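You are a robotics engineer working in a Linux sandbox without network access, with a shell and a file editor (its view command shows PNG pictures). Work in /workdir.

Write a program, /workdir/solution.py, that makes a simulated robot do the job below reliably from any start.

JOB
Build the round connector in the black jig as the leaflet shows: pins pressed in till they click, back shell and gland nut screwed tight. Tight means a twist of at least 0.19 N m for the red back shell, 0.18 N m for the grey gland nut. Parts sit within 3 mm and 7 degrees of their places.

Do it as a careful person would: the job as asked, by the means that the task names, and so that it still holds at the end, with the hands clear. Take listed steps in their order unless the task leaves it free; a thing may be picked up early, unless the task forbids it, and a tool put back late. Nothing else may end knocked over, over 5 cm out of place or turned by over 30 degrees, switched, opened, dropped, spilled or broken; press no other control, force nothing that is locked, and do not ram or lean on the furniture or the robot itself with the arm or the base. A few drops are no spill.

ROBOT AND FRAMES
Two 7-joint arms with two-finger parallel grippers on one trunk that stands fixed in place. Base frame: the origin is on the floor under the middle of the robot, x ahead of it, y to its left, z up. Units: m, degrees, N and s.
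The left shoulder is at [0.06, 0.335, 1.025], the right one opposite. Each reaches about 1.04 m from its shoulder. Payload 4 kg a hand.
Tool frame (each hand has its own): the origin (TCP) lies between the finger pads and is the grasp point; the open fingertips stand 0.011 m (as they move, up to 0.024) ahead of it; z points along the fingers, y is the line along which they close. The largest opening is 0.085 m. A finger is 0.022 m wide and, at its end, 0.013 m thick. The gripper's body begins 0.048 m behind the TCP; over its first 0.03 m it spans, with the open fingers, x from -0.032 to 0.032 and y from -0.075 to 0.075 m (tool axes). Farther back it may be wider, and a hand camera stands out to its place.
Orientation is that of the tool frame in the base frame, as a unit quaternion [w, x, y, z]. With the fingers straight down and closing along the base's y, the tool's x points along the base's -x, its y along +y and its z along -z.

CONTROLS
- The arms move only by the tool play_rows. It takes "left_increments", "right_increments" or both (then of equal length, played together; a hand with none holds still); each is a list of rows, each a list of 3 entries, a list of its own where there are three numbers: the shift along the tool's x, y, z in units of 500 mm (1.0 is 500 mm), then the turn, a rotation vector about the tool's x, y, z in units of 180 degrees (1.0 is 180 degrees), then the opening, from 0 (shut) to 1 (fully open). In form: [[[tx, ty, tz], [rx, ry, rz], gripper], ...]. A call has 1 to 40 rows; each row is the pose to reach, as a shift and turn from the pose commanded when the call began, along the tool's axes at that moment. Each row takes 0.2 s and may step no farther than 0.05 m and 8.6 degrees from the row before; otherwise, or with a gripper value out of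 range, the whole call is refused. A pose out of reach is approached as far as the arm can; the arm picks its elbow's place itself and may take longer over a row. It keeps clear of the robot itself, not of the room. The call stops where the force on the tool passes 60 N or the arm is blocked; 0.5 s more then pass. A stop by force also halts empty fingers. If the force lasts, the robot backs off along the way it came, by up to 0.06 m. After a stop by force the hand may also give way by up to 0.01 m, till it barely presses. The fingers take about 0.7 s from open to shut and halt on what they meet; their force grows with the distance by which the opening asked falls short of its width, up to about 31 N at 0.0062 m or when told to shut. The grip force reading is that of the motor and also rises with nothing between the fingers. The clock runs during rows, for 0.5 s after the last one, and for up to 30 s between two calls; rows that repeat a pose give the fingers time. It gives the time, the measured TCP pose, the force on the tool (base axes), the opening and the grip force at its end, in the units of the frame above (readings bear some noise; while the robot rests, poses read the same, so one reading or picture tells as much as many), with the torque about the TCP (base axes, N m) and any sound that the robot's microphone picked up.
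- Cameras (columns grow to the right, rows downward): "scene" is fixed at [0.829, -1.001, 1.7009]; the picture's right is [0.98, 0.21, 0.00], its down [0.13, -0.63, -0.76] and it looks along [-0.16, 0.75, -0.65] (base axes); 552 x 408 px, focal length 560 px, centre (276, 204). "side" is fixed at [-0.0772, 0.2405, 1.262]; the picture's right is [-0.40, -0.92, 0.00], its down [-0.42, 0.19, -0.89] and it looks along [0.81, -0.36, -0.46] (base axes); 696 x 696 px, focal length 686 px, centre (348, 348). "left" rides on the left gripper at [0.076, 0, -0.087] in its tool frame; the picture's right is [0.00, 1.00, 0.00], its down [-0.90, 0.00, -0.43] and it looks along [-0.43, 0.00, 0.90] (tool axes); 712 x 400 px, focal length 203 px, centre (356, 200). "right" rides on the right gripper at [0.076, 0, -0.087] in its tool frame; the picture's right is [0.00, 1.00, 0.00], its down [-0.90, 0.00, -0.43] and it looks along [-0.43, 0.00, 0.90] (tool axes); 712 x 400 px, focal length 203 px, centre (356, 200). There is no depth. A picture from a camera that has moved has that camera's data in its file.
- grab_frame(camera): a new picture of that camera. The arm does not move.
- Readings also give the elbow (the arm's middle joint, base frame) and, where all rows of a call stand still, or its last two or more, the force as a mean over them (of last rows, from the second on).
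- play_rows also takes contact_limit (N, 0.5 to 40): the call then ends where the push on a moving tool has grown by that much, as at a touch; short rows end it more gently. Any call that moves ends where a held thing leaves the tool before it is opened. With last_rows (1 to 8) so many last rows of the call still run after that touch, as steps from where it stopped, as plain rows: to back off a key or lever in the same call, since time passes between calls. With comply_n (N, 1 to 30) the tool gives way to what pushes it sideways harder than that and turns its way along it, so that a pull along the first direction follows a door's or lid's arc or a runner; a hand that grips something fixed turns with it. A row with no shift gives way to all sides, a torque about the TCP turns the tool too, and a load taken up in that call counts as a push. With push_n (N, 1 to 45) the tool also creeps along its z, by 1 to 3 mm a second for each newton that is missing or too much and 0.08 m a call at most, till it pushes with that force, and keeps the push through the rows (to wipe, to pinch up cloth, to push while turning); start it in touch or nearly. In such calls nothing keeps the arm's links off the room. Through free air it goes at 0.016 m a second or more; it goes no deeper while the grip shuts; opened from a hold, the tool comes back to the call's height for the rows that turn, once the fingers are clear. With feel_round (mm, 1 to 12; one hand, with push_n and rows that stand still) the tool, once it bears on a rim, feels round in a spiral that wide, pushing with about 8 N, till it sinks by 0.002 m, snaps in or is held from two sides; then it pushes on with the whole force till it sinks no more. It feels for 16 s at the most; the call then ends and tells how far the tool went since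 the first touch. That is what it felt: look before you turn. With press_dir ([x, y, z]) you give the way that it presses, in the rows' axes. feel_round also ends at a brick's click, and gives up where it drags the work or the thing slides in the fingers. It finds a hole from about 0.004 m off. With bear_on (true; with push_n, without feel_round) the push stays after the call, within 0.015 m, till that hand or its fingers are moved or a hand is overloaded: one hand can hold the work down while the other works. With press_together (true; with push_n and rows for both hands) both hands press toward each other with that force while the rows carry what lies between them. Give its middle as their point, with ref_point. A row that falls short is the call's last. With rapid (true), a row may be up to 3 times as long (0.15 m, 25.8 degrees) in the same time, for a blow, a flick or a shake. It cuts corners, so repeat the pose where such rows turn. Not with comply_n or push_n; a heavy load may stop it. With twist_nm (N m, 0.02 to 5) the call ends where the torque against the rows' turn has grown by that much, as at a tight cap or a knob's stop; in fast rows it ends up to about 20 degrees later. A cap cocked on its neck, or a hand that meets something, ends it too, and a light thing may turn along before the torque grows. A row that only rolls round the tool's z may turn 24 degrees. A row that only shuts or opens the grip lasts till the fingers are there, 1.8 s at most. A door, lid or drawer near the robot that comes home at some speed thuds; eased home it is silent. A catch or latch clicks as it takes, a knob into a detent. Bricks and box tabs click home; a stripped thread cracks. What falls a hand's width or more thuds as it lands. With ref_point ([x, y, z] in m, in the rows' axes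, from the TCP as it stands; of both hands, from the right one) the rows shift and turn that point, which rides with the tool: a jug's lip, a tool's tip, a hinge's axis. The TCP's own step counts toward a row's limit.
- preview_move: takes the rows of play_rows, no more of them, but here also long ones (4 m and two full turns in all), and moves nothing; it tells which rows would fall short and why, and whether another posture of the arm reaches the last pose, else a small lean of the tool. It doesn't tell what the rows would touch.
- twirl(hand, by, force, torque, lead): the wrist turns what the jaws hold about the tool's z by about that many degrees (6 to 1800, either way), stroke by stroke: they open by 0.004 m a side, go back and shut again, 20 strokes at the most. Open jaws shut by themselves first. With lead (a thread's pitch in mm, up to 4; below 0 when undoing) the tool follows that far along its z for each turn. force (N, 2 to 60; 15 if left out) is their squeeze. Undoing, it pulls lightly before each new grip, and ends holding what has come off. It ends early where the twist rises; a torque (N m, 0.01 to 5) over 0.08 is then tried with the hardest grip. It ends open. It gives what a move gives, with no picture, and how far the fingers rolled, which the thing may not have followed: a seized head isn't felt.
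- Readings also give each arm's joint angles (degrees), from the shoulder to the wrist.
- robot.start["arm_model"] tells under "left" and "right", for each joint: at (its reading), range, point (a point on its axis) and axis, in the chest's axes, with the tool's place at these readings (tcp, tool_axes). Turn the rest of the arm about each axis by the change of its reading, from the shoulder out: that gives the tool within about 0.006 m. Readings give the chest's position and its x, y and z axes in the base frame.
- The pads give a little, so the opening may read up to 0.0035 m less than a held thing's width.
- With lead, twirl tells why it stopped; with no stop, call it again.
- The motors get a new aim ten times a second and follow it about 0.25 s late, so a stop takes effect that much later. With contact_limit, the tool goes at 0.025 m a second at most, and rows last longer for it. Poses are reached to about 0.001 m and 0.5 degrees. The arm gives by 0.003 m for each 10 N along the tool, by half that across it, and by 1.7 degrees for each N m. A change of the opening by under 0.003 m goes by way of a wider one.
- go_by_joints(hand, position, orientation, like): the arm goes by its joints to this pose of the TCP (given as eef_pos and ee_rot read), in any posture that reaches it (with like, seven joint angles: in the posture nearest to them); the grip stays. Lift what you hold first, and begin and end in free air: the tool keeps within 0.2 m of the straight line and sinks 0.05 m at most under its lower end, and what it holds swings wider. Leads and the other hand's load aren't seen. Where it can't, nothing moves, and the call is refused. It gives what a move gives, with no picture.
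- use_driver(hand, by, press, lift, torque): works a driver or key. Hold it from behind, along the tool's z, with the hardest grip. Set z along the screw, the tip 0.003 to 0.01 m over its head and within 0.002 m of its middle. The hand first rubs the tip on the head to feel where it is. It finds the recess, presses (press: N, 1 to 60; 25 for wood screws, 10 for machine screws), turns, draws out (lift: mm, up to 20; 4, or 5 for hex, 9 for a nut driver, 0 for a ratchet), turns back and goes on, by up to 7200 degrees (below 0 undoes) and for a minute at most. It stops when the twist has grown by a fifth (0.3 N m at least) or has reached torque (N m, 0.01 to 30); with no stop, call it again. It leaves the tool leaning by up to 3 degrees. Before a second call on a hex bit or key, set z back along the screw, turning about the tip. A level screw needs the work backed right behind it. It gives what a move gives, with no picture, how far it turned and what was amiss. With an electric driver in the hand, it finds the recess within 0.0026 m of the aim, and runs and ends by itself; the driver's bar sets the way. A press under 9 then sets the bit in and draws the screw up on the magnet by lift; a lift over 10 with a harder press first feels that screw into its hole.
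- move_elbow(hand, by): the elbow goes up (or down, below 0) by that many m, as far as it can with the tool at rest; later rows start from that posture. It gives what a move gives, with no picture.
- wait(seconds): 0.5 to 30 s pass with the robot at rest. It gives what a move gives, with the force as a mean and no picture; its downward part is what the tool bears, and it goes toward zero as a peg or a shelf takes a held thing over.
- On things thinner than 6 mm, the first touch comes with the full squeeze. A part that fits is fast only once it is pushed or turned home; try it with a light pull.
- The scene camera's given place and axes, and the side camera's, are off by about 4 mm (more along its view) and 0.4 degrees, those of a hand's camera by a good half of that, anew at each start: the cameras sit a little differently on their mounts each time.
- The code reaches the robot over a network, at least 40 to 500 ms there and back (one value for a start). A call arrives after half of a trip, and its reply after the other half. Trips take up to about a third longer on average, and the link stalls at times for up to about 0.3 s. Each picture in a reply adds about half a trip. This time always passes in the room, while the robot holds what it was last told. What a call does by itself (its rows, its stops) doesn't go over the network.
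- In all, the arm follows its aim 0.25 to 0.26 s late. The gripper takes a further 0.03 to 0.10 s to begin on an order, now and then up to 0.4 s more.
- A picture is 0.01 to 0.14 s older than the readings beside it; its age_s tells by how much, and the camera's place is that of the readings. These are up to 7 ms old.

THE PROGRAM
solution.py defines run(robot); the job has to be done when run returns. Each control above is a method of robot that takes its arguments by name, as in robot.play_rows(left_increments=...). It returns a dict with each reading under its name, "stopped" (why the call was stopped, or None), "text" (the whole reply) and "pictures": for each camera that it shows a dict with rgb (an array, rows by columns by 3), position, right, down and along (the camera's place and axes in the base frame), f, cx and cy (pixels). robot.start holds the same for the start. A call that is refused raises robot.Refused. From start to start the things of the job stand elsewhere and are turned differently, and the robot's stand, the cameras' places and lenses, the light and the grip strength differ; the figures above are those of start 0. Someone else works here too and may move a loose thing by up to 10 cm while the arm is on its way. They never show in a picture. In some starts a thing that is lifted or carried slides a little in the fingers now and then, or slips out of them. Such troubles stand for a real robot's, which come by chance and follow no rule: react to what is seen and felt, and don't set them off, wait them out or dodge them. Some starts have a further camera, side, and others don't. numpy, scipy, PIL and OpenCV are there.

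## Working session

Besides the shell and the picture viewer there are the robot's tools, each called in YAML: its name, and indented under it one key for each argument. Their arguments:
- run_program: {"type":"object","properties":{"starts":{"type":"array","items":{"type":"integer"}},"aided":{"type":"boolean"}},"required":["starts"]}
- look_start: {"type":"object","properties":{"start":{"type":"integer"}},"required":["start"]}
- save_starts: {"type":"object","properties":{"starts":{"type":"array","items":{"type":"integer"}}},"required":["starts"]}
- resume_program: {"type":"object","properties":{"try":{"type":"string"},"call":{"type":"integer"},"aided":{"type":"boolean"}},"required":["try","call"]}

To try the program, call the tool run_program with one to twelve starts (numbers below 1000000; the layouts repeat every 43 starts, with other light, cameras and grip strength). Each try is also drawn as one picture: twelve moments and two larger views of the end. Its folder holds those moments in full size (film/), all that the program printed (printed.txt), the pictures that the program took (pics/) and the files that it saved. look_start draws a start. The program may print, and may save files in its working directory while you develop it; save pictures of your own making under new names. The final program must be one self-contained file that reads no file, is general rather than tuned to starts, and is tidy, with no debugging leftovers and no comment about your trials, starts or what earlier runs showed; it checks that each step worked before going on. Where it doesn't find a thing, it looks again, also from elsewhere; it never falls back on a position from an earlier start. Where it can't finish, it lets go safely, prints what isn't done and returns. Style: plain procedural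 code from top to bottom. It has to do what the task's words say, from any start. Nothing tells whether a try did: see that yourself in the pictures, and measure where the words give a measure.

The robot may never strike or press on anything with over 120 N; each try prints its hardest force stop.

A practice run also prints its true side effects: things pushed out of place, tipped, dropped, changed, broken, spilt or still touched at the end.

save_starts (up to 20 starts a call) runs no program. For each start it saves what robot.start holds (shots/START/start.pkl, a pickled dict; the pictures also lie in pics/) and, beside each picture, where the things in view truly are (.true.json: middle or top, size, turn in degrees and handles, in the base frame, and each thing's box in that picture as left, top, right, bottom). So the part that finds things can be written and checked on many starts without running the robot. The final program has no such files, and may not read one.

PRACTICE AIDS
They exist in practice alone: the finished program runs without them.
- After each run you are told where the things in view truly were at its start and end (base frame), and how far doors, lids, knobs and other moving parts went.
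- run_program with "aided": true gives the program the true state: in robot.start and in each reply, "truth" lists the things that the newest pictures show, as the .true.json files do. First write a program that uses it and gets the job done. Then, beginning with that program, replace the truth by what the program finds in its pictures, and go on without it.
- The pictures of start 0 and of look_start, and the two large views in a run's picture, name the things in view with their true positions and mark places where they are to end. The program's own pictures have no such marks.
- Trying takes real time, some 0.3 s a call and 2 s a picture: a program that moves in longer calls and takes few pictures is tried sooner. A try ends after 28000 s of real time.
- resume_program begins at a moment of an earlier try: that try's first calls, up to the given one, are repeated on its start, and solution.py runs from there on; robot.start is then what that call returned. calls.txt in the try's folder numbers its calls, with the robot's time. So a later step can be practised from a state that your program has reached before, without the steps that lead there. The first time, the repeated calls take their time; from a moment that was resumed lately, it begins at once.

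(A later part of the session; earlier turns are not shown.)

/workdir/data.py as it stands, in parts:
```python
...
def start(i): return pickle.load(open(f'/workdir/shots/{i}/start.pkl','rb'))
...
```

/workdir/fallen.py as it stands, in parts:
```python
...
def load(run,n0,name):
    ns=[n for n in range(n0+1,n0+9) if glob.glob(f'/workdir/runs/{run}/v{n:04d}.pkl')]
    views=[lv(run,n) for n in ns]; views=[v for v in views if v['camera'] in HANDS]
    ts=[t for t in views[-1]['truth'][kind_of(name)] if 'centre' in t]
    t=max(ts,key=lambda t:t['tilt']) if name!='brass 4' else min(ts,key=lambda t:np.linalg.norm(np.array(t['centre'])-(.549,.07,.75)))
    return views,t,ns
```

```bash
cd /workdir; cat src/i_job.py src/f_find.py
```

```text
# ---------------------------------------------------------------- the job

ORDER = ("shell", "insert", *RACKED, "spacer", "back", "seal", "ring", "nut")
SEATED = (0.0007, 0.0007, 0.0005, 0.5, 0.5, 2.0)


def approach(name, sought):
    """Bring a hand over a standing part, looking and choosing afresh until it is right. Returns None if the part is gone."""
    hand = None
    for attempt in range(5):
        hand, T, fetch = choose_grasp(name, hand)
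        ready = shifted(T, ready_height(name) * UP)
        if attempt and hand == S["busy"] and close_to(tool(hand), ready, 0.03, 50 if attempt > 1 else 20):
            return hand, T, fetch
        use(hand)
        S["opening"][hand] = max(GRIPS[kind_of(name)][0] + SPARE, 0.05)
        travel(hand, ready)
        view = snap(hand)
        seen = look_for(name, view)
        notice_moves(view)
        if not (seen or sought):
            return None
    raise Trouble("no steady sight of the %s" % name)


def take(name):
    """Get the part into the building hand, from wherever it is."""
    sought = False
    for _ in range(6):
        if stands(name):
            grasp = approach(name, sought)
            sought = not grasp
        elif tilt_of(S["things"][name]) < 12:
            hand, T, fetch = choose_grasp(name)
            use(hand)
            S["opening"][hand] = GRIPS[kind_of(name)][0] + SPARE
            travel(hand, shifted(T, ready_height(name) * UP))
            grasp = hand, T, name not in RACKED
        elif name in RACKED and pick_fallen_pin(name):
            return
        else:
            turn_over(name)
            continue
        if not grasp:
            search(name)
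            continue
        hand, T, fetch = grasp
        pick(hand, name, T, GRIPS[kind_of(name)][0])
        look_at_held()
        if not fetch:
            return
        set_down(hand, name, np.eye(4))
        S["things"][name] = upright(np.r_[S["things"][name][:2, 3], S["bench"]], heading(S["things"][name]))
    raise Trouble("the %s could not be taken" % name)


def line_up(hand, name):
    """Carry the held part to just above its seat. Returns the tool's pose with the part seated."""
    above = (ENTRY[kind_of(name)] + 0.0025) * UP
    for attempt in range(3):
        T = best_place(hand, name, S["held"]["pose"], tool(hand))[1]
        if T is None:
            raise Trouble("the %s cannot be turned to its seat" % name)
        if attempt == 2 or attempt and close_to(tool(hand), shifted(T, above + 0.012 * UP), 0.02, 8):
            break
        travel(hand, shifted(T, above + 0.012 * UP))
        look_at_held()
    glide(hand, [shifted(T, above + 0.004 * UP)], stride=0.01, rest=1)
    settle(hand, shifted(T, above + 0.004 * UP), 0.0005, S["held"]["pose"][:3, 3])
    return T


def set_in(hand, name):
    """Lower the held part into its seat, feeling for the opening if it catches on a rim."""
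    kind = kind_of(name)
    for attempt in range(3):
        T = line_up(hand, name)
        short = THREAD.get(kind, 0)
        if name in RACKED:
            short = seat_of(name)[2, 3] + height_of(kind) + 0.002 - lowest_corner(T, S["held"]["width"])
        T = shifted(T, short * UP)
        lower(hand, shifted(T, (name not in RACKED) * -0.006 * UP), 5)
        for push, near in (({"push_n": 8}, 0.0015), ({"push_n": 10, "feel_round": 4 + attempt}, 0.005), (None, 0.005)):
            check_grip()
            if tool(hand)[2, 3] - T[2, 3] < near and apart(tool(hand), T) < 0.007:
                return
            if push:
                stay(hand, 6, press_dir=(-UP @ T[:3, :3]).tolist(), **push)
        rise(hand, T[2, 3] - short + ENTRY[kind] + 0.012 - tool(hand)[2, 3])
    raise Trouble("the %s does not go into its seat" % name)


def press_home(hand, name):
    """Press a part down with the fingertips until it is at its height; a pin is to click."""
    for force in (8, 16, 25):
        T = touch_top(hand, name, 0.018)
        stay(hand, 5, push_n=force)
        proud = tool(hand)[2, 3] - T[2, 3]
        rise(hand, 0.018 - proud)
        if abs(proud) < 0.002 and (name not in RACKED or "snap" in S["heard"] or force == 25):
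            return
        if proud < -0.003:
            break
    raise Trouble("the %s does not press home" % name)


def screw_down(hand, name):
    """Turn a part that stands on its thread until it holds the twist."""
    for _ in range(5):
        reply = ask("twirl", hand=hand, by=1440, lead=PITCH[name], torque=TWIST)
        S["opening"][hand] = min(reply[hand + "_width"], FULL_OPENING)
        if "torque asked" in (reply["stopped"] or "") and float(reply["fingers rolled"]) < 20:
            return
    raise Trouble("the %s does not come tight" % name)


def check_seated(hand, name):
    """Look at a part in its seat, if need be from several sides, and keep its measured pose."""
    kind, seat = kind_of(name), seat_of(name)
    spread = SEATED[:5] + (SEATED[5] if kind in PERIOD else 0.01,)
    for attempt in range(2):
        views = look_round(hand, carry(seat, height_of(kind) * UP)) if attempt else [snap(hand)]
        pose, quality = fit(kind, seat, views, spread, covers=covers(name, seat), reaches=(3, 2, 1.5, 1.5))
        if quality > 0.35 and abs(pose[2, 3] - seat[2, 3]) < 0.002 and colour_share(name, pose, views) > 0.35:
            S["things"][name] = upright(np.r_[pose[:2, 3], seat[2, 3]], heading(pose))
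            return
    raise Trouble("the %s does not sit right" % name)


def build(name):
    """Bring a part into its seat, make it fast and check it."""
    hand, kind = S["builder"], kind_of(name)
    if not in_seat(name):
        take(name)
        S["heard"] = ""
        set_in(hand, name)
        if name not in THREAD:
            let_go(hand, height_of(kind) + (tool(hand) @ S["held"]["pose"])[2, 3] - lowest_corner(tool(hand), 0) + 0.004)
    else:
        use(hand)
        T = direct_grasp(name, S["things"][name])[1]
        if T is None:
            raise Trouble("the %s is out of reach" % name)
        S["opening"][hand] = GRIPS[kind][0] + SPARE
        travel(hand, shifted(T, ready_height(name) * UP))
        if name in THREAD:
            reach_for(hand, name, T, GRIPS[kind][0])
    S["held"], S["things"][name] = None, seat_of(name)
    if kind in PRESSED:
        press_home(hand, name)
    if name in THREAD:
        screw_down(hand, name)
    if name not in RACKED:
        S["opening"][hand] = max(GRIPS[kind][0] + SPARE, 0.05)
        rise(hand, headroom(name, tool(hand)) + 0.025)
        check_seated(hand, name)


def build_with_care(name):
    """Build a part in. After a mishap find it again and start over."""
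    for attempt in range(6):
        if attempt:
            search(name)
        try:
            build(name)
            S["built"].append(name)
            return
        except Trouble as trouble:
            print("Trying again:", trouble)
            make_safe()
    raise Trouble("the %s could not be fitted" % name)


def choose_builder():
    def cost(hand):
        seat = S["things"]["jig"][:3, 3]
        spans = [np.linalg.norm(p + WRIST * UP - shoulder(hand)) for p in (seat + 0.06 * UP, seat + 0.18 * UP)]
        spans += [np.linalg.norm(S["things"][name][:3, 3] + (WRIST + 0.1) * UP - shoulder(hand)) for name in RACKED]
        loose = [np.linalg.norm(S["things"][name][:3, 3] + (WRIST + 0.05) * UP - shoulder(hand)) for name in LOOSE]
        beyond = np.maximum(0, np.abs(np.array(spans + loose) - 0.5) - 0.19)
        return beyond @ ([400] * 2 + [40] * 5 + [10] * 7) + 0.1 * spans[0]
    return min(HANDS, key=cost)


def begin(robot):
    S.update(robot=robot, now=robot.start, things={}, built=[], calibrated=[], held=None, busy=None, heard="",
             opening={hand: FULL_OPENING for hand in HANDS},
             offsets={hand: [] for hand in HANDS}, mount={hand: np.zeros(6) for hand in HANDS})
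    views = [make_view(camera, picture, robot.start) for camera, picture in robot.start["pictures"].items()]
    S["bench"] = bench_height(views)
    for attempt in range(3):
        survey(views)
        hand = S["builder"] = choose_builder()
        close = calibrate(hand)
        if hand in S["calibrated"]:
            return survey(views + close)
        del S["things"]["jig"]
        views += [look_from(hand, S["outline"][0][:3, 3], roll, 0.3) for roll in (-60 - 30 * attempt, 60 + 30 * attempt)]
    raise Trouble("the jig was not found")


def run(robot):
    try:
        begin(robot)
        for name in ORDER:
            build_with_care(name)
        print("The connector is built.")
    except Trouble as trouble:
        print("Stopped, as %s. Not fitted: %s." % (trouble, ", ".join(name for name in ORDER if name not in S["built"])))
    try:
        if S["busy"]:
            make_safe()
            park(S["busy"])
    except Trouble as trouble:
        print("The hand could not be parked:", trouble)

# ---------------------------------------------------------------- keeping track of the things

LOOSE = ("back", "insert", "spacer", "ring", "shell", "nut", "seal")
RACKED = {"earth": 0.0, "brass 1": -0.068, "brass 2": -0.034, "brass 3": 0.034, "brass 4": 0.068}  # along the rack
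IN_RACK = {"earth": 0.004, "brass": 0.007}  # height of a racked pin's foot


def covers(name, place):
    """The things near enough to hide a part of this one at that place."""
    return [("slab" if other == "rack" else kind_of(other), pose) for other, pose in S["things"].items()
            if other != name and (kind_of(other) in BODIES and apart(pose, place) < 0.1 or other == "rack" and in_rack(place))]


def in_rack(place):
    return (np.abs(carry(np.linalg.inv(S["things"]["rack"]), place[:3, 3])[:2]) < (0.085, 0.016)).all()


def seek(name, views, near=None, radius=0.5, yaws=(0.0,), cell=0.0025):
    """The free spot on the bench that looks most like this thing, and its score."""
    centre = (S["outline"][0] if near is None else near)[:2, 3]
    plan = floor_plan(centre, [radius + 0.09] * 2, cell)
    X = plan["points"] + (S["bench"] + 0.005) * UP
    allowed = (inside_bench(X) > 0) & (np.linalg.norm(X[..., :2] - centre, axis=-1) < radius)
    allowed &= gaps(X, (name, "rack") if name in RACKED else (name,) + tuple(RACKED)) > 0.008
    return best_spot(plan, views, kind_of(name), allowed, yaws)


def find_rack(views):
    """The rack with its pins, by the green one in its middle."""
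    for name in ("rack",) + tuple(RACKED):
        S["things"].pop(name, None)
    earth = seek("earth", views)[0]
    rack = seek("rack", views, earth, 0.004, range(0, 180, 2))[0]
    S["things"]["rack"] = rack = frame(earth[:3, 3], rack[:3, :3])
    for name, x in RACKED.items():
        S["things"][name] = rack @ frame((x, 0, IN_RACK[kind_of(name)]))


def survey(views):
    """Find everything on the bench, roughly."""
    S["outline"] = bench_outline(views)
    jig = S["things"].get("jig")
    S["things"] = {}
    S["things"]["leaflet"] = seek("leaflet", views, yaws=range(-180, 1, 3), cell=0.005)[0]
    S["things"]["jig"] = seek("jig", views)[0] if jig is None else jig
    find_rack(views)
    for name in LOOSE:
        S["things"][name] = seek(name, views)[0]


def look_from(hand, target, roll, height, low=-0.15):
    """A hand camera's view of a point: the TCP that high above it, the point that low in the picture."""
    T = tool_pose((0, 0, 0), bearing(target - shoulder(hand)) + 168 * SIDE[hand] + roll)
    eye = (T @ CAMERA)[:3]
    ray = eye[:, 2] + low * eye[:, 1]
    poses = [within_reach(hand, shifted(T, target - eye[:, 3] + ray * (height + extra + eye[2, 3]) / ray[2]))
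             for extra in (0, 0.02, 0.04, 0.07, 0.11, 0.16, 0.22)]
    S["opening"][hand] = FULL_OPENING
    travel(hand, next((T for T in poses if room_at(hand, T) > 0.025), poses[-1]), within=0.05)
    return snap(hand)


def feel_height(hand):
    """The bench's height, by a light touch of the shut fingertips on the jig's rim."""
    jig = S["things"]["jig"]
    rims = [tool_pose(carry(jig, 0.04 * along(side) + (0.03 + fingertip(0)) * UP), heading(tool(hand)))
            for side in range(0, 360, 90)]
    T = min(rims, key=lambda T: trouble_at(hand, T, 0.015, 0, ("jig",)))
    S["opening"][hand] = 0.0
    travel(hand, shifted(T, 0.015 * UP))
    if not lower(hand, shifted(T, -0.012 * UP), 3):
        raise Trouble("the jig is not where the pictures put it")
    stay(hand, 3, push_n=3)
    height = tool(hand)[2, 3] - fingertip(0) - 0.03
    rise(hand, 0.02)
    return height


def calibrate(hand):
    """Look at the jig from several sides. This fixes the camera's seat, and the first time the jig's pose too."""
    use(hand)
    first = not S["calibrated"]
    spread = (0.01, 0.01, 0.02, 0.01, 0.01, 10) if first else (1e-5, 1e-5, 1e-5, 0.01, 0.01, 0.01)
    views, reaches = [], (8, 6, 4, 3, 2, 1.5, 1.5)
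    sense = 1 if wrist_roll(hand, tool(hand)) > 0 else -1
    for roll, height, low in ((120, 0.11, -0.15), (100, 0.05, 0), (10, 0.05, 0.1), (0, 0.05, -0.5), (-100, 0.05, 0))[not first:]:
        jig = S["things"]["jig"]
        views.append(look_from(hand, jig[:3, 3] + 0.03 * UP, sense * roll, height + 0.08 * len(S["built"][:1]), low))
        if first and len(views) == 1:
            jig = seek("jig", views, jig, 0.04)[0]
            jig = max((measure("jig", shifted(jig, dz * UP), views, any_yaw=True, spread=spread)
                       for dz in (-0.01, 0, 0.01)), key=lambda entry: entry[1])[0]
        jig, quality = fit("jig", jig, views, spread, covers=covers("jig", jig), mount=len(views) > first, reaches=reaches)
        S["things"]["jig"], S["bench"] = jig, jig[2, 3]
    if first and quality > 0.6:
        S["bench"] = feel_height(hand)
        S["things"]["jig"], quality = fit("jig", shifted(jig, (S["bench"] - jig[2, 3]) * UP), views, STANDING,
                                          mount=True, reaches=reaches)
    if quality > 0.6:
        S["calibrated"].append(hand)
    else:
        S["mount"][hand] = np.zeros(6)
    return views


def look_round(hand, point):
    """Close views of a point from above and from three sides."""
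    sense = 1 if wrist_roll(hand, tool(hand)) > 0 else -1
    return [look_from(hand, point, sense * roll, 0.06, low=low) for roll, low in ((120, 0.3), (0, 0.3), (0, -0.4), (-120, 0.3))]


def look_for(name, view):
    """Measure a part in this view, at its last place or near it. Tells whether it was found."""
    kind, last = kind_of(name), S["things"][name]
    for radius in (0.015, 0.13):
        spot, score = seek(name, [view], last, radius, cell=0.0015)
        S["things"][name] = spot = frame(np.r_[spot[:2, 3], last[2, 3]], last[:3, :3])
        pose, quality = measure(kind, spot, [view], any_yaw=True, covers=covers(name, spot))
        if quality > 0.5 and score > 0.25:
            S["things"][name] = pose
            return True
    S["things"][name] = last
    return False


def notice_moves(view):
    """Follow loose parts that this view shows to have left their places."""
    for name in LOOSE:
        if name in S["built"] or name not in S["things"]:
            continue
        last = S["things"][name]
        uv = project(view, carry(last, EDGES[name][:, :3] * 0.85))
        if sample(view["clear"], uv).min() > 0.99 and sample(colour_maps(view)["bench"], uv).mean() > 0.7:
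            spot, score = seek(name, [view], last, 0.12)
            if score > 0.5:
                S["things"][name] = frame(spot[:3, 3], last[:3, :3])
```

```bash
cd /workdir; cat dev_hooks.py chaos.py exp.py build.py ed.py show.sh brief.sh; cat off.py; ls runs | tail -20
```

```text
# ================= development hooks
import pickle, base64, time, traceback, zlib
np.set_printoptions(precision=2, suppress=True, linewidth=200)
D = {"calls": 0, "truth": {}, "n": 0, "views": []}
SHORT={'flanged shell':'shell','orange insert':'insert','white pin spacer':'spacer','black rubber seal':'seal','yellow clamp ring':'ring','green earth pin':'earth','brass pin':'brass','red back shell':'back','grey gland nut':'nut','pin rack':'rack','leaflet':'leaflet'}
def ps(T): return f"({T[0,3]*1e3:.1f} {T[1,3]*1e3:.1f} {T[2,3]*1e3:.1f} y{heading(T):.1f} t{tilt_of(T):.1f})"
def log(*a): print(f"[{D['calls']} {S['now']['time_s']:.0f}s]", *a)
def tr(kind):
    return [({k: v for k, v in t.items() if k not in ('name', 'box', 'size', 'box_px')}) for t in D["truth"].get(kind, [])]
_ask = ask
def ask(control, **arguments):
    D["calls"] += 1
    r = _ask(control, **arguments)
    if r.get("truth"):
        seen = {}
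        for t in r["truth"]: seen.setdefault(SHORT.get(t["name"], t["name"]), []).append(t)
        D["truth"].update(seen)
    extra = {k: v for k, v in r.items() if not k.startswith(("left", "right", "chest")) and k not in ("text", "pictures", "truth", "time_s") and v and not k.startswith("stopped in") and control != "preview_move"}
    if control == "preview_move" and "short" in r["text"]: log("preview", r["text"][:150])
    if extra.get("stopped") and "as much as was asked" in extra["stopped"]: extra["stopped"] = "TOUCH z%.1f" % (tool(S["busy"])[2, 3] * 1000)
    if "push_n" in arguments: extra["push"] = "%s z%.1f" % ({k: v for k, v in arguments.items() if k in ("push_n", "feel_round")}, tool(S["busy"])[2, 3] * 1000)
    if extra:
        h = S.get("busy") or "right"
        log(control, {k: str(v)[:70 if k == 'stopped' and 'as much as' in str(v) else 400] for k, v in extra.items()}, r.get(h + "_contact_force"), "w", r.get(h + "_width"))
    return r
_snap = snap
def snap(camera):
    v = _snap(camera)
    D["n"] += 1
    keep = {k: v[k] for k in v if k != "rgb" and k != "clear"}
    keep.update(rgb=v["rgb"].astype(np.uint8), clear=v["clear"].astype(np.uint8))
    pickle.dump({"view": keep, "S": state(), "truth": D["truth"]}, open(f"v{D['calls']:04d}.pkl", "wb"))
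    return v
def state(): return {k: v for k, v in S.items() if k != "robot" and k != "now"} | {"now": {k: v for k, v in S["now"].items() if k != "pictures"}}
def checkpoint(tag):
    pickle.dump(state(), open(f"state_{D['calls']:04d}_{tag.replace(' ','')}.pkl", "wb")); log("checkpoint", tag)
def spy(name, after):
    f = globals()[name]
    def g(*a, **k):
        r = f(*a, **k)
        try: after(r, *a, **k)
        except Exception: traceback.print_exc()
        return r
    globals()[name] = g
spy("look_for", lambda r, name, *a, **k: log("look_for", name, r, ps(S["things"][name]), "q", round(D.get("q", 0), 2)))
spy("measure", lambda r, *a, **k: D.update(q=r[1]))
spy("choose_grasp", lambda r, name, *a: log("choose", name, r[0], ps(r[1]), r[2]))
spy("look_at_held", lambda r: log("held", S["held"]["name"], "q", r and round(r, 2), S["held"]["pose"][:3, 3] * 1000, "axis", np.degrees(S["held"]["pose"][:2, 2]), "w", S["now"][S["held"]["hand"] + "_width"]))
spy("pick", lambda r, hand, name, T, w: log("picked", name, S["held"]["pose"][:3, 3] * 1000, "axis", np.degrees(S["held"]["pose"][:2, 2])))
spy("calibrate", lambda r, hand: log("calibrated", hand, ps(S["things"]["jig"]), S["mount"][hand] * 1000, round(match("jig", S["things"]["jig"], r), 2)))
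spy("survey", lambda r, v: log("survey", S["bench"], {k: ps(p) for k, p in S["things"].items() if not k.startswith("brass")}))
def terr(name, T):
    best = None
    for t in D["truth"].get(kind_of(name), []):
        if "centre" not in t: continue
        h = {"shell": .038, "insert": .026, "earth": .066, "brass": .063, "spacer": .012, "back": .076, "seal": .022, "ring": .012, "nut": .0265}[kind_of(name)]
        c = carry(T, np.array([0, .0018 * (name == "insert"), h / 2])); d = (c - t["centre"]) * 1000
        if best is None or np.linalg.norm(d) < np.linalg.norm(best[0]): best = (d, t["tilt"], round(wrap(heading(T) - t["yaw"], PERIOD.get(name, 1e-3)), 1))
    return "" if best is None else f"ERR {np.round(best[0],1)} tilt {best[1]} dyaw {best[2]}"
spy("fit", lambda r, *a, **k: D.update(qf=r[1], pf=r[0]))
spy("check_seated", lambda r, hand, name: log("seated", name, "q", round(D["qf"], 2), "off", (D["pf"][:3, 3] - seat_of(name)[:3, 3]) * 1000, terr(name, D["pf"])))
spy("look_at_held", lambda r: log("      ", terr(S["held"]["name"], tool(S["held"]["hand"]) @ S["held"]["pose"])))
spy("look_for", lambda r, name, *a, **k: log("      ", terr(name, S["things"][name])))
spy("set_in", lambda r, hand, name: log("set_in", name, ((tool(hand) @ S["held"]["pose"])[:3, 3] - seat_of(name)[:3, 3]) * 1000))
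def resume(robot):
    S.update(pickle.loads(zlib.decompress(base64.b64decode(STATE)))); S.update(robot=robot, now=robot.start); S.setdefault("heard", ""); D["calls"] = CALL
spy("measure_fallen", lambda r, name, views, m: log("fallen", name, ps(r[0]), "q %.2f colour %.2f" % (r[1], colour_share(name, r[0], views)), terr(name, r[0])))
spy("search", lambda r, name: log("FOUND", name, ps(S["things"][name]), terr(name, S["things"][name])))
spy("set_down", lambda r, hand, name, rest: log("set_down", name, ps(S["things"][name]), "lean", round(leaning(tool(hand)))))
spy("unwind", lambda r, hand: log("UNWOUND", np.round(S["now"][hand + "_joint angles"])))
spy("pick_fallen", lambda r, name, options, most: log("pick_fallen", name, bool(r), [(float(round(o[0], 1)), o[1][0], round(leaning(o[2]))) for o in options[:4]]))
_make_safe = make_safe
def make_safe():
    if len(S["built"]) < 12: log("MISHAP", {k: tr(k) for k in D["truth"] if k == kind_of(ORDER[len(S["built"])])}); checkpoint("mishap")
    _make_safe()
_bwc = build_with_care
def build_with_care(name):
    checkpoint(name); _bwc(name)
def pad(): print("=" * 2000, "built", len(S["built"]), "t", S["now"]["time_s"])
spy("touch_top", lambda r, hand, name, h: log("touch", name, "proud %.1f" % ((tool(hand)[2, 3] - r[2, 3]) * 1000)))
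import random
_travel = travel
DROP = {}
def travel(hand, goal, **k):
    h = S["held"]
    if h and DROP.pop(h["name"], 0):
        way = route(hand, goal); n = RNG.randint(1, len(way))
        glide(hand, way[:n], stride=pace() + 0.004)
        log("FORCED DROP", h["name"], n, len(way), ps(tool(hand) @ h["pose"]))
        S["opening"][hand] = h["width"] + 0.012; stay(hand, 3); glide(hand, [shifted(tool(hand), 0.02 * UP)]); set_opening(hand, 0)
        raise Trouble("forced drop")
    _travel(hand, goal, **k)
_run = run
def run(robot):
    global RNG
    RNG = random.Random(str(robot.start["left_eef_pos"]))
    for name in RNG.sample(list(RACKED), 3) + RNG.sample(LOOSE, 3): DROP[name] = 1
    try: _run(robot)
    except Exception: traceback.print_exc(file=__import__('sys').stdout)
    pad()
_run = run
def run(robot):
    try: _run(robot)
    except Exception: traceback.print_exc(file=__import__('sys').stdout)
    pad()
"""build.py [exp.py [statefile]] : final if no args"""
import sys,glob,base64,zlib,re
code=''.join(open(f).read()+'\n' for f in sorted(glob.glob('/workdir/src/[a-z]_*.py'))).rstrip()+'\n'
if len(sys.argv)>1:
    code+=open('/workdir/dev_hooks.py').read()
    if len(sys.argv)>2:
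        code+=f"\nSTATE={base64.b64encode(zlib.compress(open(sys.argv[2],'rb').read())).decode()!r}\nCALL={int(re.findall(r'state_([0-9]+)',sys.argv[2])[0])}\n"
    code+='\n'+open(sys.argv[1]).read()
compile(code,'solution.py','exec')
open('/workdir/solution.py','w').write(code)
def sub(p,a,b,n=1):
    p='/workdir/src/'+p if '/' not in p else p
    s=open(p).read(); assert a in s,(p,a); open(p,'w').write(s.replace(a,b) if n==0 else s.replace(a,b,n))
def cut(p,a,b,new):
    p='/workdir/src/'+p if '/' not in p else p
    s=open(p).read(); i=s.index(a); j=s.index(b,i) if b else len(s); open(p,'w').write(s[:i]+new+s[j:])
#!/bin/bash
sed -e "s/, 'stopped in row [0-9]* ([a-z]* hand)': \"[^\"]*\"//" -e "s/the force on the tool changed by as muc\?/TOUCH/" runs/$1*/printed.txt | cut -c1-${2:-330} | grep -v "checkpoint\|^left\|^chest"
#!/bin/bash
./show.sh $1 400 | grep -v "choose\|look_for\|picked\|===\|survey\|MISHAP\|   ERR\|twirl\|'push'\|TOUCH\|calibrated\|touch .* proud -\?[01]\." | grep -v "^Traceback\|^  \|^TypeError" | sed -e "s/; the commanded pose is now the measured one//; s/stopped in row [0-9]* ([a-z]* hand): //; s/{'stopped': //" | cut -c1-${2:-150}
import pickle,glob,time,sys
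for f in sorted(glob.glob('/workdir/src/[a-i]_*.py')): exec(compile(open(f).read(),f,'exec'))
np.set_printoptions(precision=2,suppress=True,linewidth=200)
def reset():
    S.update(offsets={h:[] for h in HANDS},mount={h:np.zeros(6) for h in HANDS},bench=0.74)
def pk(n,run='006_start4',cam='right'):
    d=pickle.load(open(f'/workdir/runs/{run}/{n}.pkl','rb')); return make_view(cam,d['pic'],d['r'])
def ps(T): return f"({T[0,3]*1e3:.2f} {T[1,3]*1e3:.2f} {T[2,3]*1e3:.2f} yaw {heading(T):.1f} tilt {tilt_of(T):.1f})"
def draw(view,kind,pose,covers=(),size=400,dots=True,pad=0.65):
    rows=outline(kind,pose,view,covers); uv=project(view,carry(pose,rows[:,:3]))
    al=project(view,carry(pose,np.vstack([EDGES[kind][:,:3],[[0,0,0]]])))
    c=(al.min(0)+al.max(0))/2; h=(al.max(0)-al.min(0)).max()*pad; z=size/2/h
    im=cv2.warpAffine(view['rgb'][:,:,::-1].astype(np.uint8).copy(),np.array([[z,0,size/2-z*c[0]],[0,z,size/2-z*c[1]]]),(size,size),flags=cv2.INTER_CUBIC)
    if dots:
        for p in (uv-c)*z+size/2: cv2.circle(im,(int(p[0]*8),int(p[1]*8)),8,(255,0,255),-1,cv2.LINE_AA,3)
    return im
def sheet(ims,n=5,out='/workdir/tmp/a.png'):
    ims=list(ims)
    while len(ims)%n: ims.append(ims[0]*0)
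    cv2.imwrite(out,np.vstack([np.hstack(ims[i:i+n]) for i in range(0,len(ims),n)]))
def lv(run,n):
    d=pickle.load(open(glob.glob(f'/workdir/runs/{run:03d}_*/v{n:04d}.pkl')[0] if isinstance(run,int) else glob.glob(f'/workdir/runs/{run}/v{n:04d}.pkl')[0],'rb'))
    S.clear(); S.update(d['S']); v=d['view']; v['rgb']=v['rgb'].astype(np.float32); v['clear']=v['clear'].astype(np.float32); v['truth']=d['truth']; return v
def crop(view,uv,h,size=400):
    z=size/2/h
    return cv2.warpAffine(view['rgb'][:,:,::-1].astype(np.uint8).copy(),np.array([[z,0,size/2-z*uv[0]],[0,z,size/2-z*uv[1]]]),(size,size),flags=cv2.INTER_CUBIC)
def side(view,pose,half=0.016,z0=-0.008,z1=0.075,res=0.0001,gain=1.0):
    eye=carry(np.linalg.inv(pose),camera_pose(view)[:3,3]); u=along(bearing(eye)+90)
    a,z=np.meshgrid(np.arange(-half,half,res),np.arange(z1,z0,-res))
    im=cv2.remap(view['rgb'],*np.moveaxis(project(view,carry(pose,a[...,None]*u+z[...,None]*UP)).astype(np.float32),-1,0),cv2.INTER_CUBIC)
    im=np.clip(im*gain,0,255)[:,:,::-1].astype(np.uint8).copy()
    for k in range(int(np.ceil(z0*200)),int(z1*200)+1):
        y=int((z1-k/200)/res); cv2.line(im,(0,y),(25,y),(0,255,255),1); cv2.putText(im,str(k*5),(27,y+4),0,0.4,(0,255,255))
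    for k in range(-15,16,5):
        x=int((k/1e3+half)/res); cv2.line(im,(x,0),(x,15),(0,255,255),1)
    return im
015_start5
015_start6
016_start2
017_start3
017_start5
017_start7
018_start7
019_start7
020_start7
021_start7
022_start0
022_start2
022_start3
022_start5
022_start6
022_start8
023_start0
023_start10
023_start11
023_start9
```

```bash
cd /workdir; python - <<'E'
import pickle,json
s=pickle.load(open('shots/0/start.pkl','rb')) if __import__('os').path.exists('shots/0/start.pkl') else None
print(s.keys())
import pprint
pprint.pprint(s['arm_model'],width=200)
print(s['text'][:3000])
E
ls runs/023_start9 | head -80; grep -n "preview" runs/023_start9/calls.txt | head
```

```text
dict_keys(['stopped', 'text', 'time_s', 'left_eef_pos', 'left_ee_rot', 'left_contact_force', 'left_wrist_torque', 'left_width', 'left_grasp_force', 'left_joint angles', 'left_elbow', 'right_eef_pos', 'right_ee_rot', 'right_contact_force', 'right_wrist_torque', 'right_width', 'right_grasp_force', 'right_joint angles', 'right_elbow', 'chest position', 'chest axes', 'pictures', 'arm_model'])
{'left': {'at': [-3.8, 17.29, -39.17, 83.15, 10.89, 83.4, 144.65],
          'axis': [[0.0, 0.0, -1.0], [-0.0663, 0.9978, 0.0], [0.2966, 0.0197, 0.9548], [0.5504, 0.8135, -0.1877], [0.8103, -0.5747, -0.1149], [0.5785, 0.8157, 0.0], [0.0001, -0.0001, -1.0]],
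          'point': [[0.06, 0.33, -0.1284], [0.0596, 0.3354, 0.0], [0.1216, 0.3459, 0.2009], [0.1805, 0.3448, 0.4029], [0.3459, 0.2199, 0.3802], [0.4316, 0.1588, 0.368], [0.4315, 0.1587, 0.2006]],
          'range': [[-175.0, 175.0], [-126.0, 126.0], [-175.0, 175.0], [2.0, 145.0], [-175.0, 175.0], [-117.0, 117.0], [-175.0, 175.0]],
          'slides': [False, False, False, False, False, False, False],
          'tcp': [0.4315, 0.1587, 0.0585],
          'tool_axes': [[-1.0, 0.0, -0.0001], [0.0, 1.0, -0.0001], [0.0001, -0.0001, -1.0]]},
 'right': {'at': [-16.84, 18.32, -54.8, 83.47, 14.92, 85.78, 142.34],
           'axis': [[0.0, 0.0, 1.0], [0.2898, 0.9571, 0.0], [-0.3009, 0.0911, -0.9493], [-0.5754, 0.7765, 0.2569], [-0.7898, -0.6091, 0.0721], [-0.6107, 0.7919, 0.0001], [-0.0012, -0.0011, 1.0]],
           'point': [[0.06, -0.33, -0.1284],
                     [0.0584, -0.3351, 0.0],
                     [0.1199, -0.3604, 0.1997],
                     [0.1795, -0.3746, 0.4011],
                     [0.3405, -0.2427, 0.3877],
                     [0.424, -0.1781, 0.38],
                     [0.4241, -0.1777, 0.2126]],
           'range': [[-175.0, 175.0], [-126.0, 126.0], [-175.0, 175.0], [2.0, 145.0], [-175.0, 175.0], [-117.0, 117.0], [-175.0, 175.0]],
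           'slides': [False, False, False, False, False, False, False],
           'tcp': [0.4243, -0.1776, 0.0705],
           'tool_axes': [[-1.0, 0.0004, -0.0012], [0.0004, 1.0, 0.0011], [0.0012, 0.0011, -1.0]]}}
time_s: 0.0
left_eef_pos: [0.4314, 0.1586, 1.0833]
left_ee_rot: [0.0, 0.0, 1.0, 0.0]
left_contact_force: [0.7, 0.5, -0.4]
left_wrist_torque: [0.02, -0.01, 0.0]
left_width: 0.085
left_grasp_force: 0.1
left_joint angles: [-3.8, 17.3, -39.2, 83.1, 10.9, 83.4, 144.7]
left_elbow: [0.1793, 0.3444, 1.428]
right_eef_pos: [0.4242, -0.1775, 1.0955]
right_ee_rot: [0.001, 0.0, 1.0, 0.001]
right_contact_force: [-0.2, 0.3, 0.4]
right_wrist_torque: [0.01, 0.03, 0.02]
right_width: 0.0852
right_grasp_force: 0.0
right_joint angles: [-16.8, 18.3, -54.8, 83.5, 14.9, 85.8, 142.3]
right_elbow: [0.1796, -0.3755, 1.4254]
chest position: [-0.0, 0.0002, 1.0248]
chest axes: [[1.0, 0.0, 0.0], [0.0, 1.0, 0.0], [0.0, 0.0, 1.0]]
calls.txt
film
film.png
pics
printed.txt
solution.py
state_0019_shell.pkl
state_0043_insert.pkl
state_0055_mishap.pkl
state_0100_earth.pkl
state_0115_mishap.pkl
state_0330_mishap.pkl
state_0547_mishap.pkl
state_0759_mishap.pkl
state_0983_mishap.pkl
state_1078_mishap.pkl
state_1081_mishap.pkl
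v0007.pkl
v0009.pkl
v0011.pkl
v0013.pkl
v0015.pkl
v0021.pkl
v0030.pkl
v0033.pkl
v0043.pkl
v0045.pkl
v0051.pkl
v0060.pkl
v0062.pkl
v0064.pkl
v0066.pkl
v0080.pkl
v0082.pkl
v0088.pkl
v0090.pkl
v0100.pkl
v0102.pkl
v0111.pkl
v0120.pkl
v0122.pkl
v0124.pkl
v0126.pkl
v0128.pkl
v0130.pkl
v0132.pkl
v0134.pkl
v0150.pkl
v0152.pkl
v0154.pkl
v0156.pkl
v0158.pkl
v0160.pkl
v0162.pkl
v0164.pkl
v0185.pkl
v0187.pkl
v0189.pkl
v0191.pkl
v0193.pkl
v0195.pkl
v0197.pkl
v0199.pkl
v0216.pkl
v0218.pkl
v0220.pkl
v0222.pkl
v0224.pkl
v0226.pkl
v0228.pkl
v0230.pkl
v0251.pkl
v0253.pkl
v0255.pkl
v0257.pkl
v0259.pkl
v0261.pkl
v0263.pkl
v0265.pkl
v0283.pkl
67:67 158.1 s preview_move
74:74 172.3 s preview_move
135:135 288.7 s preview_move
136:136 289.7 s preview_move
137:137 290.6 s preview_move
138:138 291.1 s preview_move
144:144 303.0 s preview_move
165:165 356.4 s preview_move
166:166 357.2 s preview_move
167:167 357.4 s preview_move
```

```bash
cd /workdir; ./show.sh 023_start9 260 | sed -n 20,75p; python - <<'E'
import numpy as np
np.set_printoptions(precision=2,suppress=True,linewidth=200)
a=np.load('tmp/sw.npy'); print(a.shape)
i=np.random.RandomState(0).choice(len(a),50,replace=False)
b=a[i]; print(b[np.argsort(b[:,1])])
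E
```

```text
[30 87s] held shell q 0.7 [-0.57 -0.05 49.12] axis [0.15 0.09] w 0.0505
[30 87s]        ERR [-0.6 -1.   0.4] tilt 0 dyaw -0.2
[33 96s] held shell q 0.61 [-0.64 -0.12 49.11] axis [0.26 0.11] w 0.0505
[33 96s]        ERR [ 0.7  0.8 -0.3] tilt 0 dyaw -0.4
[39 103s] play_rows {'stopped': 'TOUCH z793.2'} [1.0, 0.4, -0.4] w 0.0505
[39 103s] set_in shell [ 0.22 -0.28  0.23]
[43 106s] seated shell q 0.7 off [ 0.12 -0.36  0.33] ERR [ 0.5 -0.2  0.2] tilt 0 dyaw 0.0
Traceback (most recent call last):
  File "solution.py", line 1849, in g
    try: after(r, *a, **k)
         ~~~~~^^^^^^^^^^^^
TypeError: <lambda>() takes 2 positional arguments but 3 were given
[45 110s] look_for insert True (468.6 60.3 739.9 y-160.3 t0.0) q 0.83
[45 110s]        ERR [ 0.2 -0.4 -0.1] tilt 0 dyaw 0.7
Traceback (most recent call last):
  File "solution.py", line 1849, in g
    try: after(r, *a, **k)
         ~~~~~^^^^^^^^^^^^
TypeError: <lambda>() takes 2 positional arguments but 3 were given
[50 117s] picked insert [-0.62  0.01 38.53] axis [ 0.16 -0.02]
[51 117s] held insert q 0.75 [-0.88 -0.03 38.35] axis [0.45 0.01] w 0.0452
[51 117s]        ERR [0.2 0.3 0. ] tilt 0 dyaw 0.7
[52 122s] FORCED DROP insert 16 18 (644.1 6.2 798.4 y-45.1 t0.6)
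Trying again: forced drop
[55 125s] MISHAP {'insert': [{'centre': [0.644, 0.011, 0.79], 'yaw': -45.0, 'tilt': 20, 'foot_top_z': [0.768, 0.813]}]}
[66 146s] fallen insert (643.8 5.5 779.4 y-48.4 t20.4) q 0.70 colour 0.85 ERR [0.4 0.2 1.2] tilt 20 dyaw -3.4
[66 146s] FOUND insert (643.8 5.5 779.4 y-48.4 t20.4) ERR [0.4 0.2 1.2] tilt 20 dyaw -3.4
[73 168s] picked insert [ 3.02 -0.02 32.36] axis [-10.57   0.08]
[73 168s] pick_fallen insert True [(np.float64(0.1), 'l', 10), (np.float64(0.1), 'l', 0), (np.float64(0.2), 'l', 20), (np.float64(0.4), 'l', -20)]
[76 178s] play_rows {'stopped': 'TOUCH z773.1'} [0.1, -0.3, -0.1] w 0.0451
[78 180s] set_down insert (508.7 101.2 739.9 y-45.5 t0.0) lean -11
[80 183s] look_for insert True (508.7 101.9 739.9 y-45.8 t0.0) q 0.85
[80 183s]        ERR [-0.   0.2 -0.1] tilt 0 dyaw 0.2
[80 183s] FOUND insert (508.7 101.9 739.9 y-45.8 t0.0) ERR [-0.   0.2 -0.1] tilt 0 dyaw 0.2
Traceback (most recent call last):
  File "solution.py", line 1849, in g
    try: after(r, *a, **k)
         ~~~~~^^^^^^^^^^^^
TypeError: <lambda>() takes 2 positional arguments but 3 were given
[82 187s] look_for insert True (508.5 102.1 739.9 y-46.0 t0.0) q 0.82
[82 187s]        ERR [-0.2  0.3 -0.1] tilt 0 dyaw 0.0
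Traceback (most recent call last):
  File "solution.py", line 1849, in g
    try: after(r, *a, **k)
         ~~~~~^^^^^^^^^^^^
TypeError: <lambda>() takes 2 positional arguments but 3 were given
[87 195s] picked insert [-0.27 -0.   39.04] axis [-0.23  0.  ]
[88 195s] held insert q 0.68 [-0.16  0.11 38.88] axis [ 0.17 -0.01] w 0.0451
[88 195s]        ERR [ 0.1 -0.2 -0.3] tilt 0 dyaw 0.5
[90 199s] held insert q 0.7 [-0.17  0.11 38.82] axis [ 0.39 -0.06] w 0.0451
[90 199s]        ERR [-0.5  0.2  0.3] tilt 1 dyaw 0.5
[92 202s] play_rows {'stopped': 'TOUCH z808.9'} [1.1, -0.8, 0.6] w 0.0451
[92 202s] set_in insert [ 0.27 -0.01  0.22]
[96 207s] play_rows {'stopped': 'TOUCH z819.9'} [-0.3, -0.3, -0.5] w 0.0
[96 207s] touch insert proud 0.4
[97 208s] play_rows {'push': "{'push_n': 8} z819.9"} [-3.1, 2.4, 7.8] w 0.0
(437, 14)
[[  -1.    -53.55    0.62   15.21   19.71    0.07  -54.45   42.2    49.2   -23.5    66.     18.6    68.8    54.8 ]
 [  -1.    -49.09    0.57   16.56   32.64    0.08  -28.83   26.6    47.9   -42.5    78.2    32.9    66.5    17.3 ]
 [  -1.    -41.72    0.65    6.27   17.68   -0.14  -21.17   33.4    60.9   -19.4    57.7    19.1    64.2    23.1 ]
 [  -1.    -41.59    0.58   24.68   12.04   -0.14 -114.01   31.     34.7   -17.6    76.4    10.8    70.6   118.3 ]
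 [  -1.    -40.47    0.54   11.68   -7.65    0.14   82.49   47.7    42.3    13.     88.7   -11.2    50.3   -60.7 ]
 [  -1.    -39.47    0.63   22.79   39.98   -0.25 -114.86   16.8    49.1   -51.7    63.7    37.1    82.7   104.2 ]
 [  -1.    -39.2     0.36   14.99   12.14    0.12  -23.94   22.4    30.3   -21.5   123.3    21.     30.     15.5 ]
 [  -1.    -38.73    0.43   14.22   30.43   -0.03 -114.21    7.9    41.7   -45.6   108.7    40.4    47.4    89.6 ]
 [   1.    -33.89    0.45   11.85  -11.41    0.34 -114.3    46.7    36.3    19.6   107.9   -18.6    39.2   144.2 ]
 [   1.    -33.87    0.45   12.02   -5.79    0.11 -113.98   41.3    35.5    11.9   107.7   -11.4    38.    137.4 ]
 [   1.    -33.83    0.44   11.97  -10.59   -0.36 -114.25   46.6    36.1    19.6   108.3   -17.9    38.3   143.7 ]
 [   1.    -33.73    0.71    7.62  -10.94    9.91    0.76   36.7    67.9    13.6    34.2   -15.9    69.3    16.8 ]
 [   1.    -33.69    0.45   11.79  -10.81    0.26 -114.39   45.9    36.4    19.    107.6   -17.6    39.4   143.4 ]
 [   1.    -33.63    0.45   11.93  -10.67    0.49 -114.33   46.6    36.3    20.    108.    -19.4    39.3   145.1 ]
 [   1.    -32.98    0.73    7.9   -22.16   -0.02   -1.18   36.1    75.     27.6    17.3   -26.8    89.6    18.  ]
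 [  -1.    -31.9     0.63   12.69   30.3     0.      1.6    16.1    55.1   -35.3    63.7    30.4    69.7    -7.4 ]
 [   1.    -30.43    0.56   25.88   67.42   -0.43 -113.67   -6.6    56.6   -84.4    81.     56.6    90.8    83.3 ]
 [  -1.    -28.63    0.57   16.27  -22.85    0.    108.36   46.9    43.4    34.     81.    -25.5    63.3   -76.4 ]
 [   1.    -28.63    0.57   25.21  -28.36    0.07  -33.69   53.7    37.     45.5    79.9   -26.3    73.6    67.5 ]
 [   1.    -28.51    0.57   25.15  -24.      0.04  -33.64   50.4    35.6    39.5    79.7   -22.8    72.5    64.7 ]
 [   1.    -28.41    0.58   25.17  -28.19    0.09  -33.91   53.4    37.2    45.7    79.4   -26.8    74.4    67.9 ]
 [  -1.    -28.05    0.61   18.46    2.97    0.47   25.12   26.3    42.5    -2.4    69.5     1.9    67.6   -13.9 ]
 [  -1.    -28.05    0.59   10.96   19.62   -0.33 -104.93   15.2    50.5   -24.1    74.5    21.9    59.3   102.4 ]
 [  -1.    -27.71    0.62   16.37   11.07    0.12   -4.96   20.6    46.7   -13.5    66.2     9.2    68.3    11.3 ]
 [  -1.    -26.57    0.6    16.76   34.87    0.25  -41.78    4.8    50.3   -44.3    72.3    34.7    70.4    30.8 ]
 [   1.    -26.47    0.42   12.81  -32.37    0.32   -2.13   60.6    42.     52.4   114.6   -46.6    46.9    59.7 ]
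 [   1.    -26.03    0.42   12.53  -31.95   -0.08   -1.95   59.6    42.1    51.5   114.2   -45.7    46.7    58.6 ]
 [   1.    -26.02    0.42   12.61  -31.14    0.     -1.96   59.3    41.7    51.1   114.4   -45.6    46.5    58.6 ]
 [   1.    -25.97    0.42   12.78  -31.93    0.28   -1.76   59.4    41.5    51.3   114.6   -45.7    46.2    58.5 ]
 [  -1.    -24.45    0.73   19.56    5.24   -0.23   37.6    24.2    63.8     2.1    15.2    -1.9   101.2   -24.8 ]
 [  -1.    -24.37    0.58   20.69  -14.93   -0.1   103.94   37.8    38.2    24.9    78.4   -16.5    67.    -78.8 ]
 [   1.    -21.75    0.4    13.1   -11.68   -0.04   -1.89   37.3    33.1    22.9   116.4   -22.2    34.7    36.4 ]
 [   1.    -18.67    0.56   16.34   13.05   11.48  -59.      8.3    41.6   -17.3    80.6     3.5    49.6    67.8 ]
 [   1.    -18.01    0.54   12.12   24.45   -0.26  114.09   -0.7    47.3   -32.1    85.     27.8    56.   -123.  ]
 [  -1.    -15.95    0.44   21.95   10.52   -0.11  -46.78    0.     26.7   -20.6   108.7    12.3    47.1    47.6 ]
 [   1.    -14.18    0.52   28.09  -36.31    0.25  111.72   52.6    35.2    64.     93.    -32.7    72.7   -68.2 ]
 [  -1.    -14.1     0.46   20.6    14.32    0.09  -48.95   -4.5    30.3   -25.6   104.1    16.7    49.2    46.  ]
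 [   1.    -13.87    0.52   28.04  -57.07   -0.08  111.58   58.1    47.1    84.7    93.    -47.2    84.1   -55.2 ]
 [   1.    -13.85    0.52   28.03  -58.46   -0.07  111.39   58.3    47.9    85.8    93.2   -48.2    84.6   -54.2 ]
 [   1.    -13.82    0.52   28.03  -58.07   -0.09  111.69   58.2    47.2    84.8    93.3   -47.2    84.2   -55.1 ]
 [   1.    -13.77    0.52   28.13  -57.49   -0.24  111.31   58.3    47.1    85.     93.3   -47.5    84.1   -54.7 ]
 [   1.    -13.76    0.52   28.13  -49.65   -0.15  111.14   56.9    42.6    78.1    93.2   -42.6    79.5   -58.9 ]
 [   1.    -12.76    0.53   15.95  -32.01    0.05    2.39   39.4    44.4    47.3    89.5   -35.2    61.8    39.1 ]
 [  -1.     -8.78    0.57    8.5    -7.07    0.     65.81   13.9    48.4    10.4    80.5    -9.9    52.    -45.9 ]
 [  -1.     -1.35    0.39   22.77   10.53   -0.32  -59.4   -18.3    24.    -24.5   117.8    15.3    41.3    56.8 ]
 [  -1.      1.76    0.39   26.83   -5.89    0.39   57.38   12.2    18.1    19.    117.9    -7.5    45.1   -35.9 ]
 [  -1.      1.93    0.4    27.39   -1.03   -0.82   -0.14    0.4    17.4     4.3   116.5    -1.2    46.8    14.7 ]
 [  -1.      2.31    0.39   28.      0.28    0.34   -5.01   -3.     16.7     0.5   117.1    -0.2    45.8    18.3 ]
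 [   1.      6.4     0.38   14.48   -0.42    0.05  -24.31   -6.     29.8     1.9   119.     -1.6    31.     39.  ]
 [  -1.      9.48    0.38   24.85   -6.59    0.31  111.07    5.9    19.7    20.9   120.7   -10.     41.7   -87.1 ]]
```

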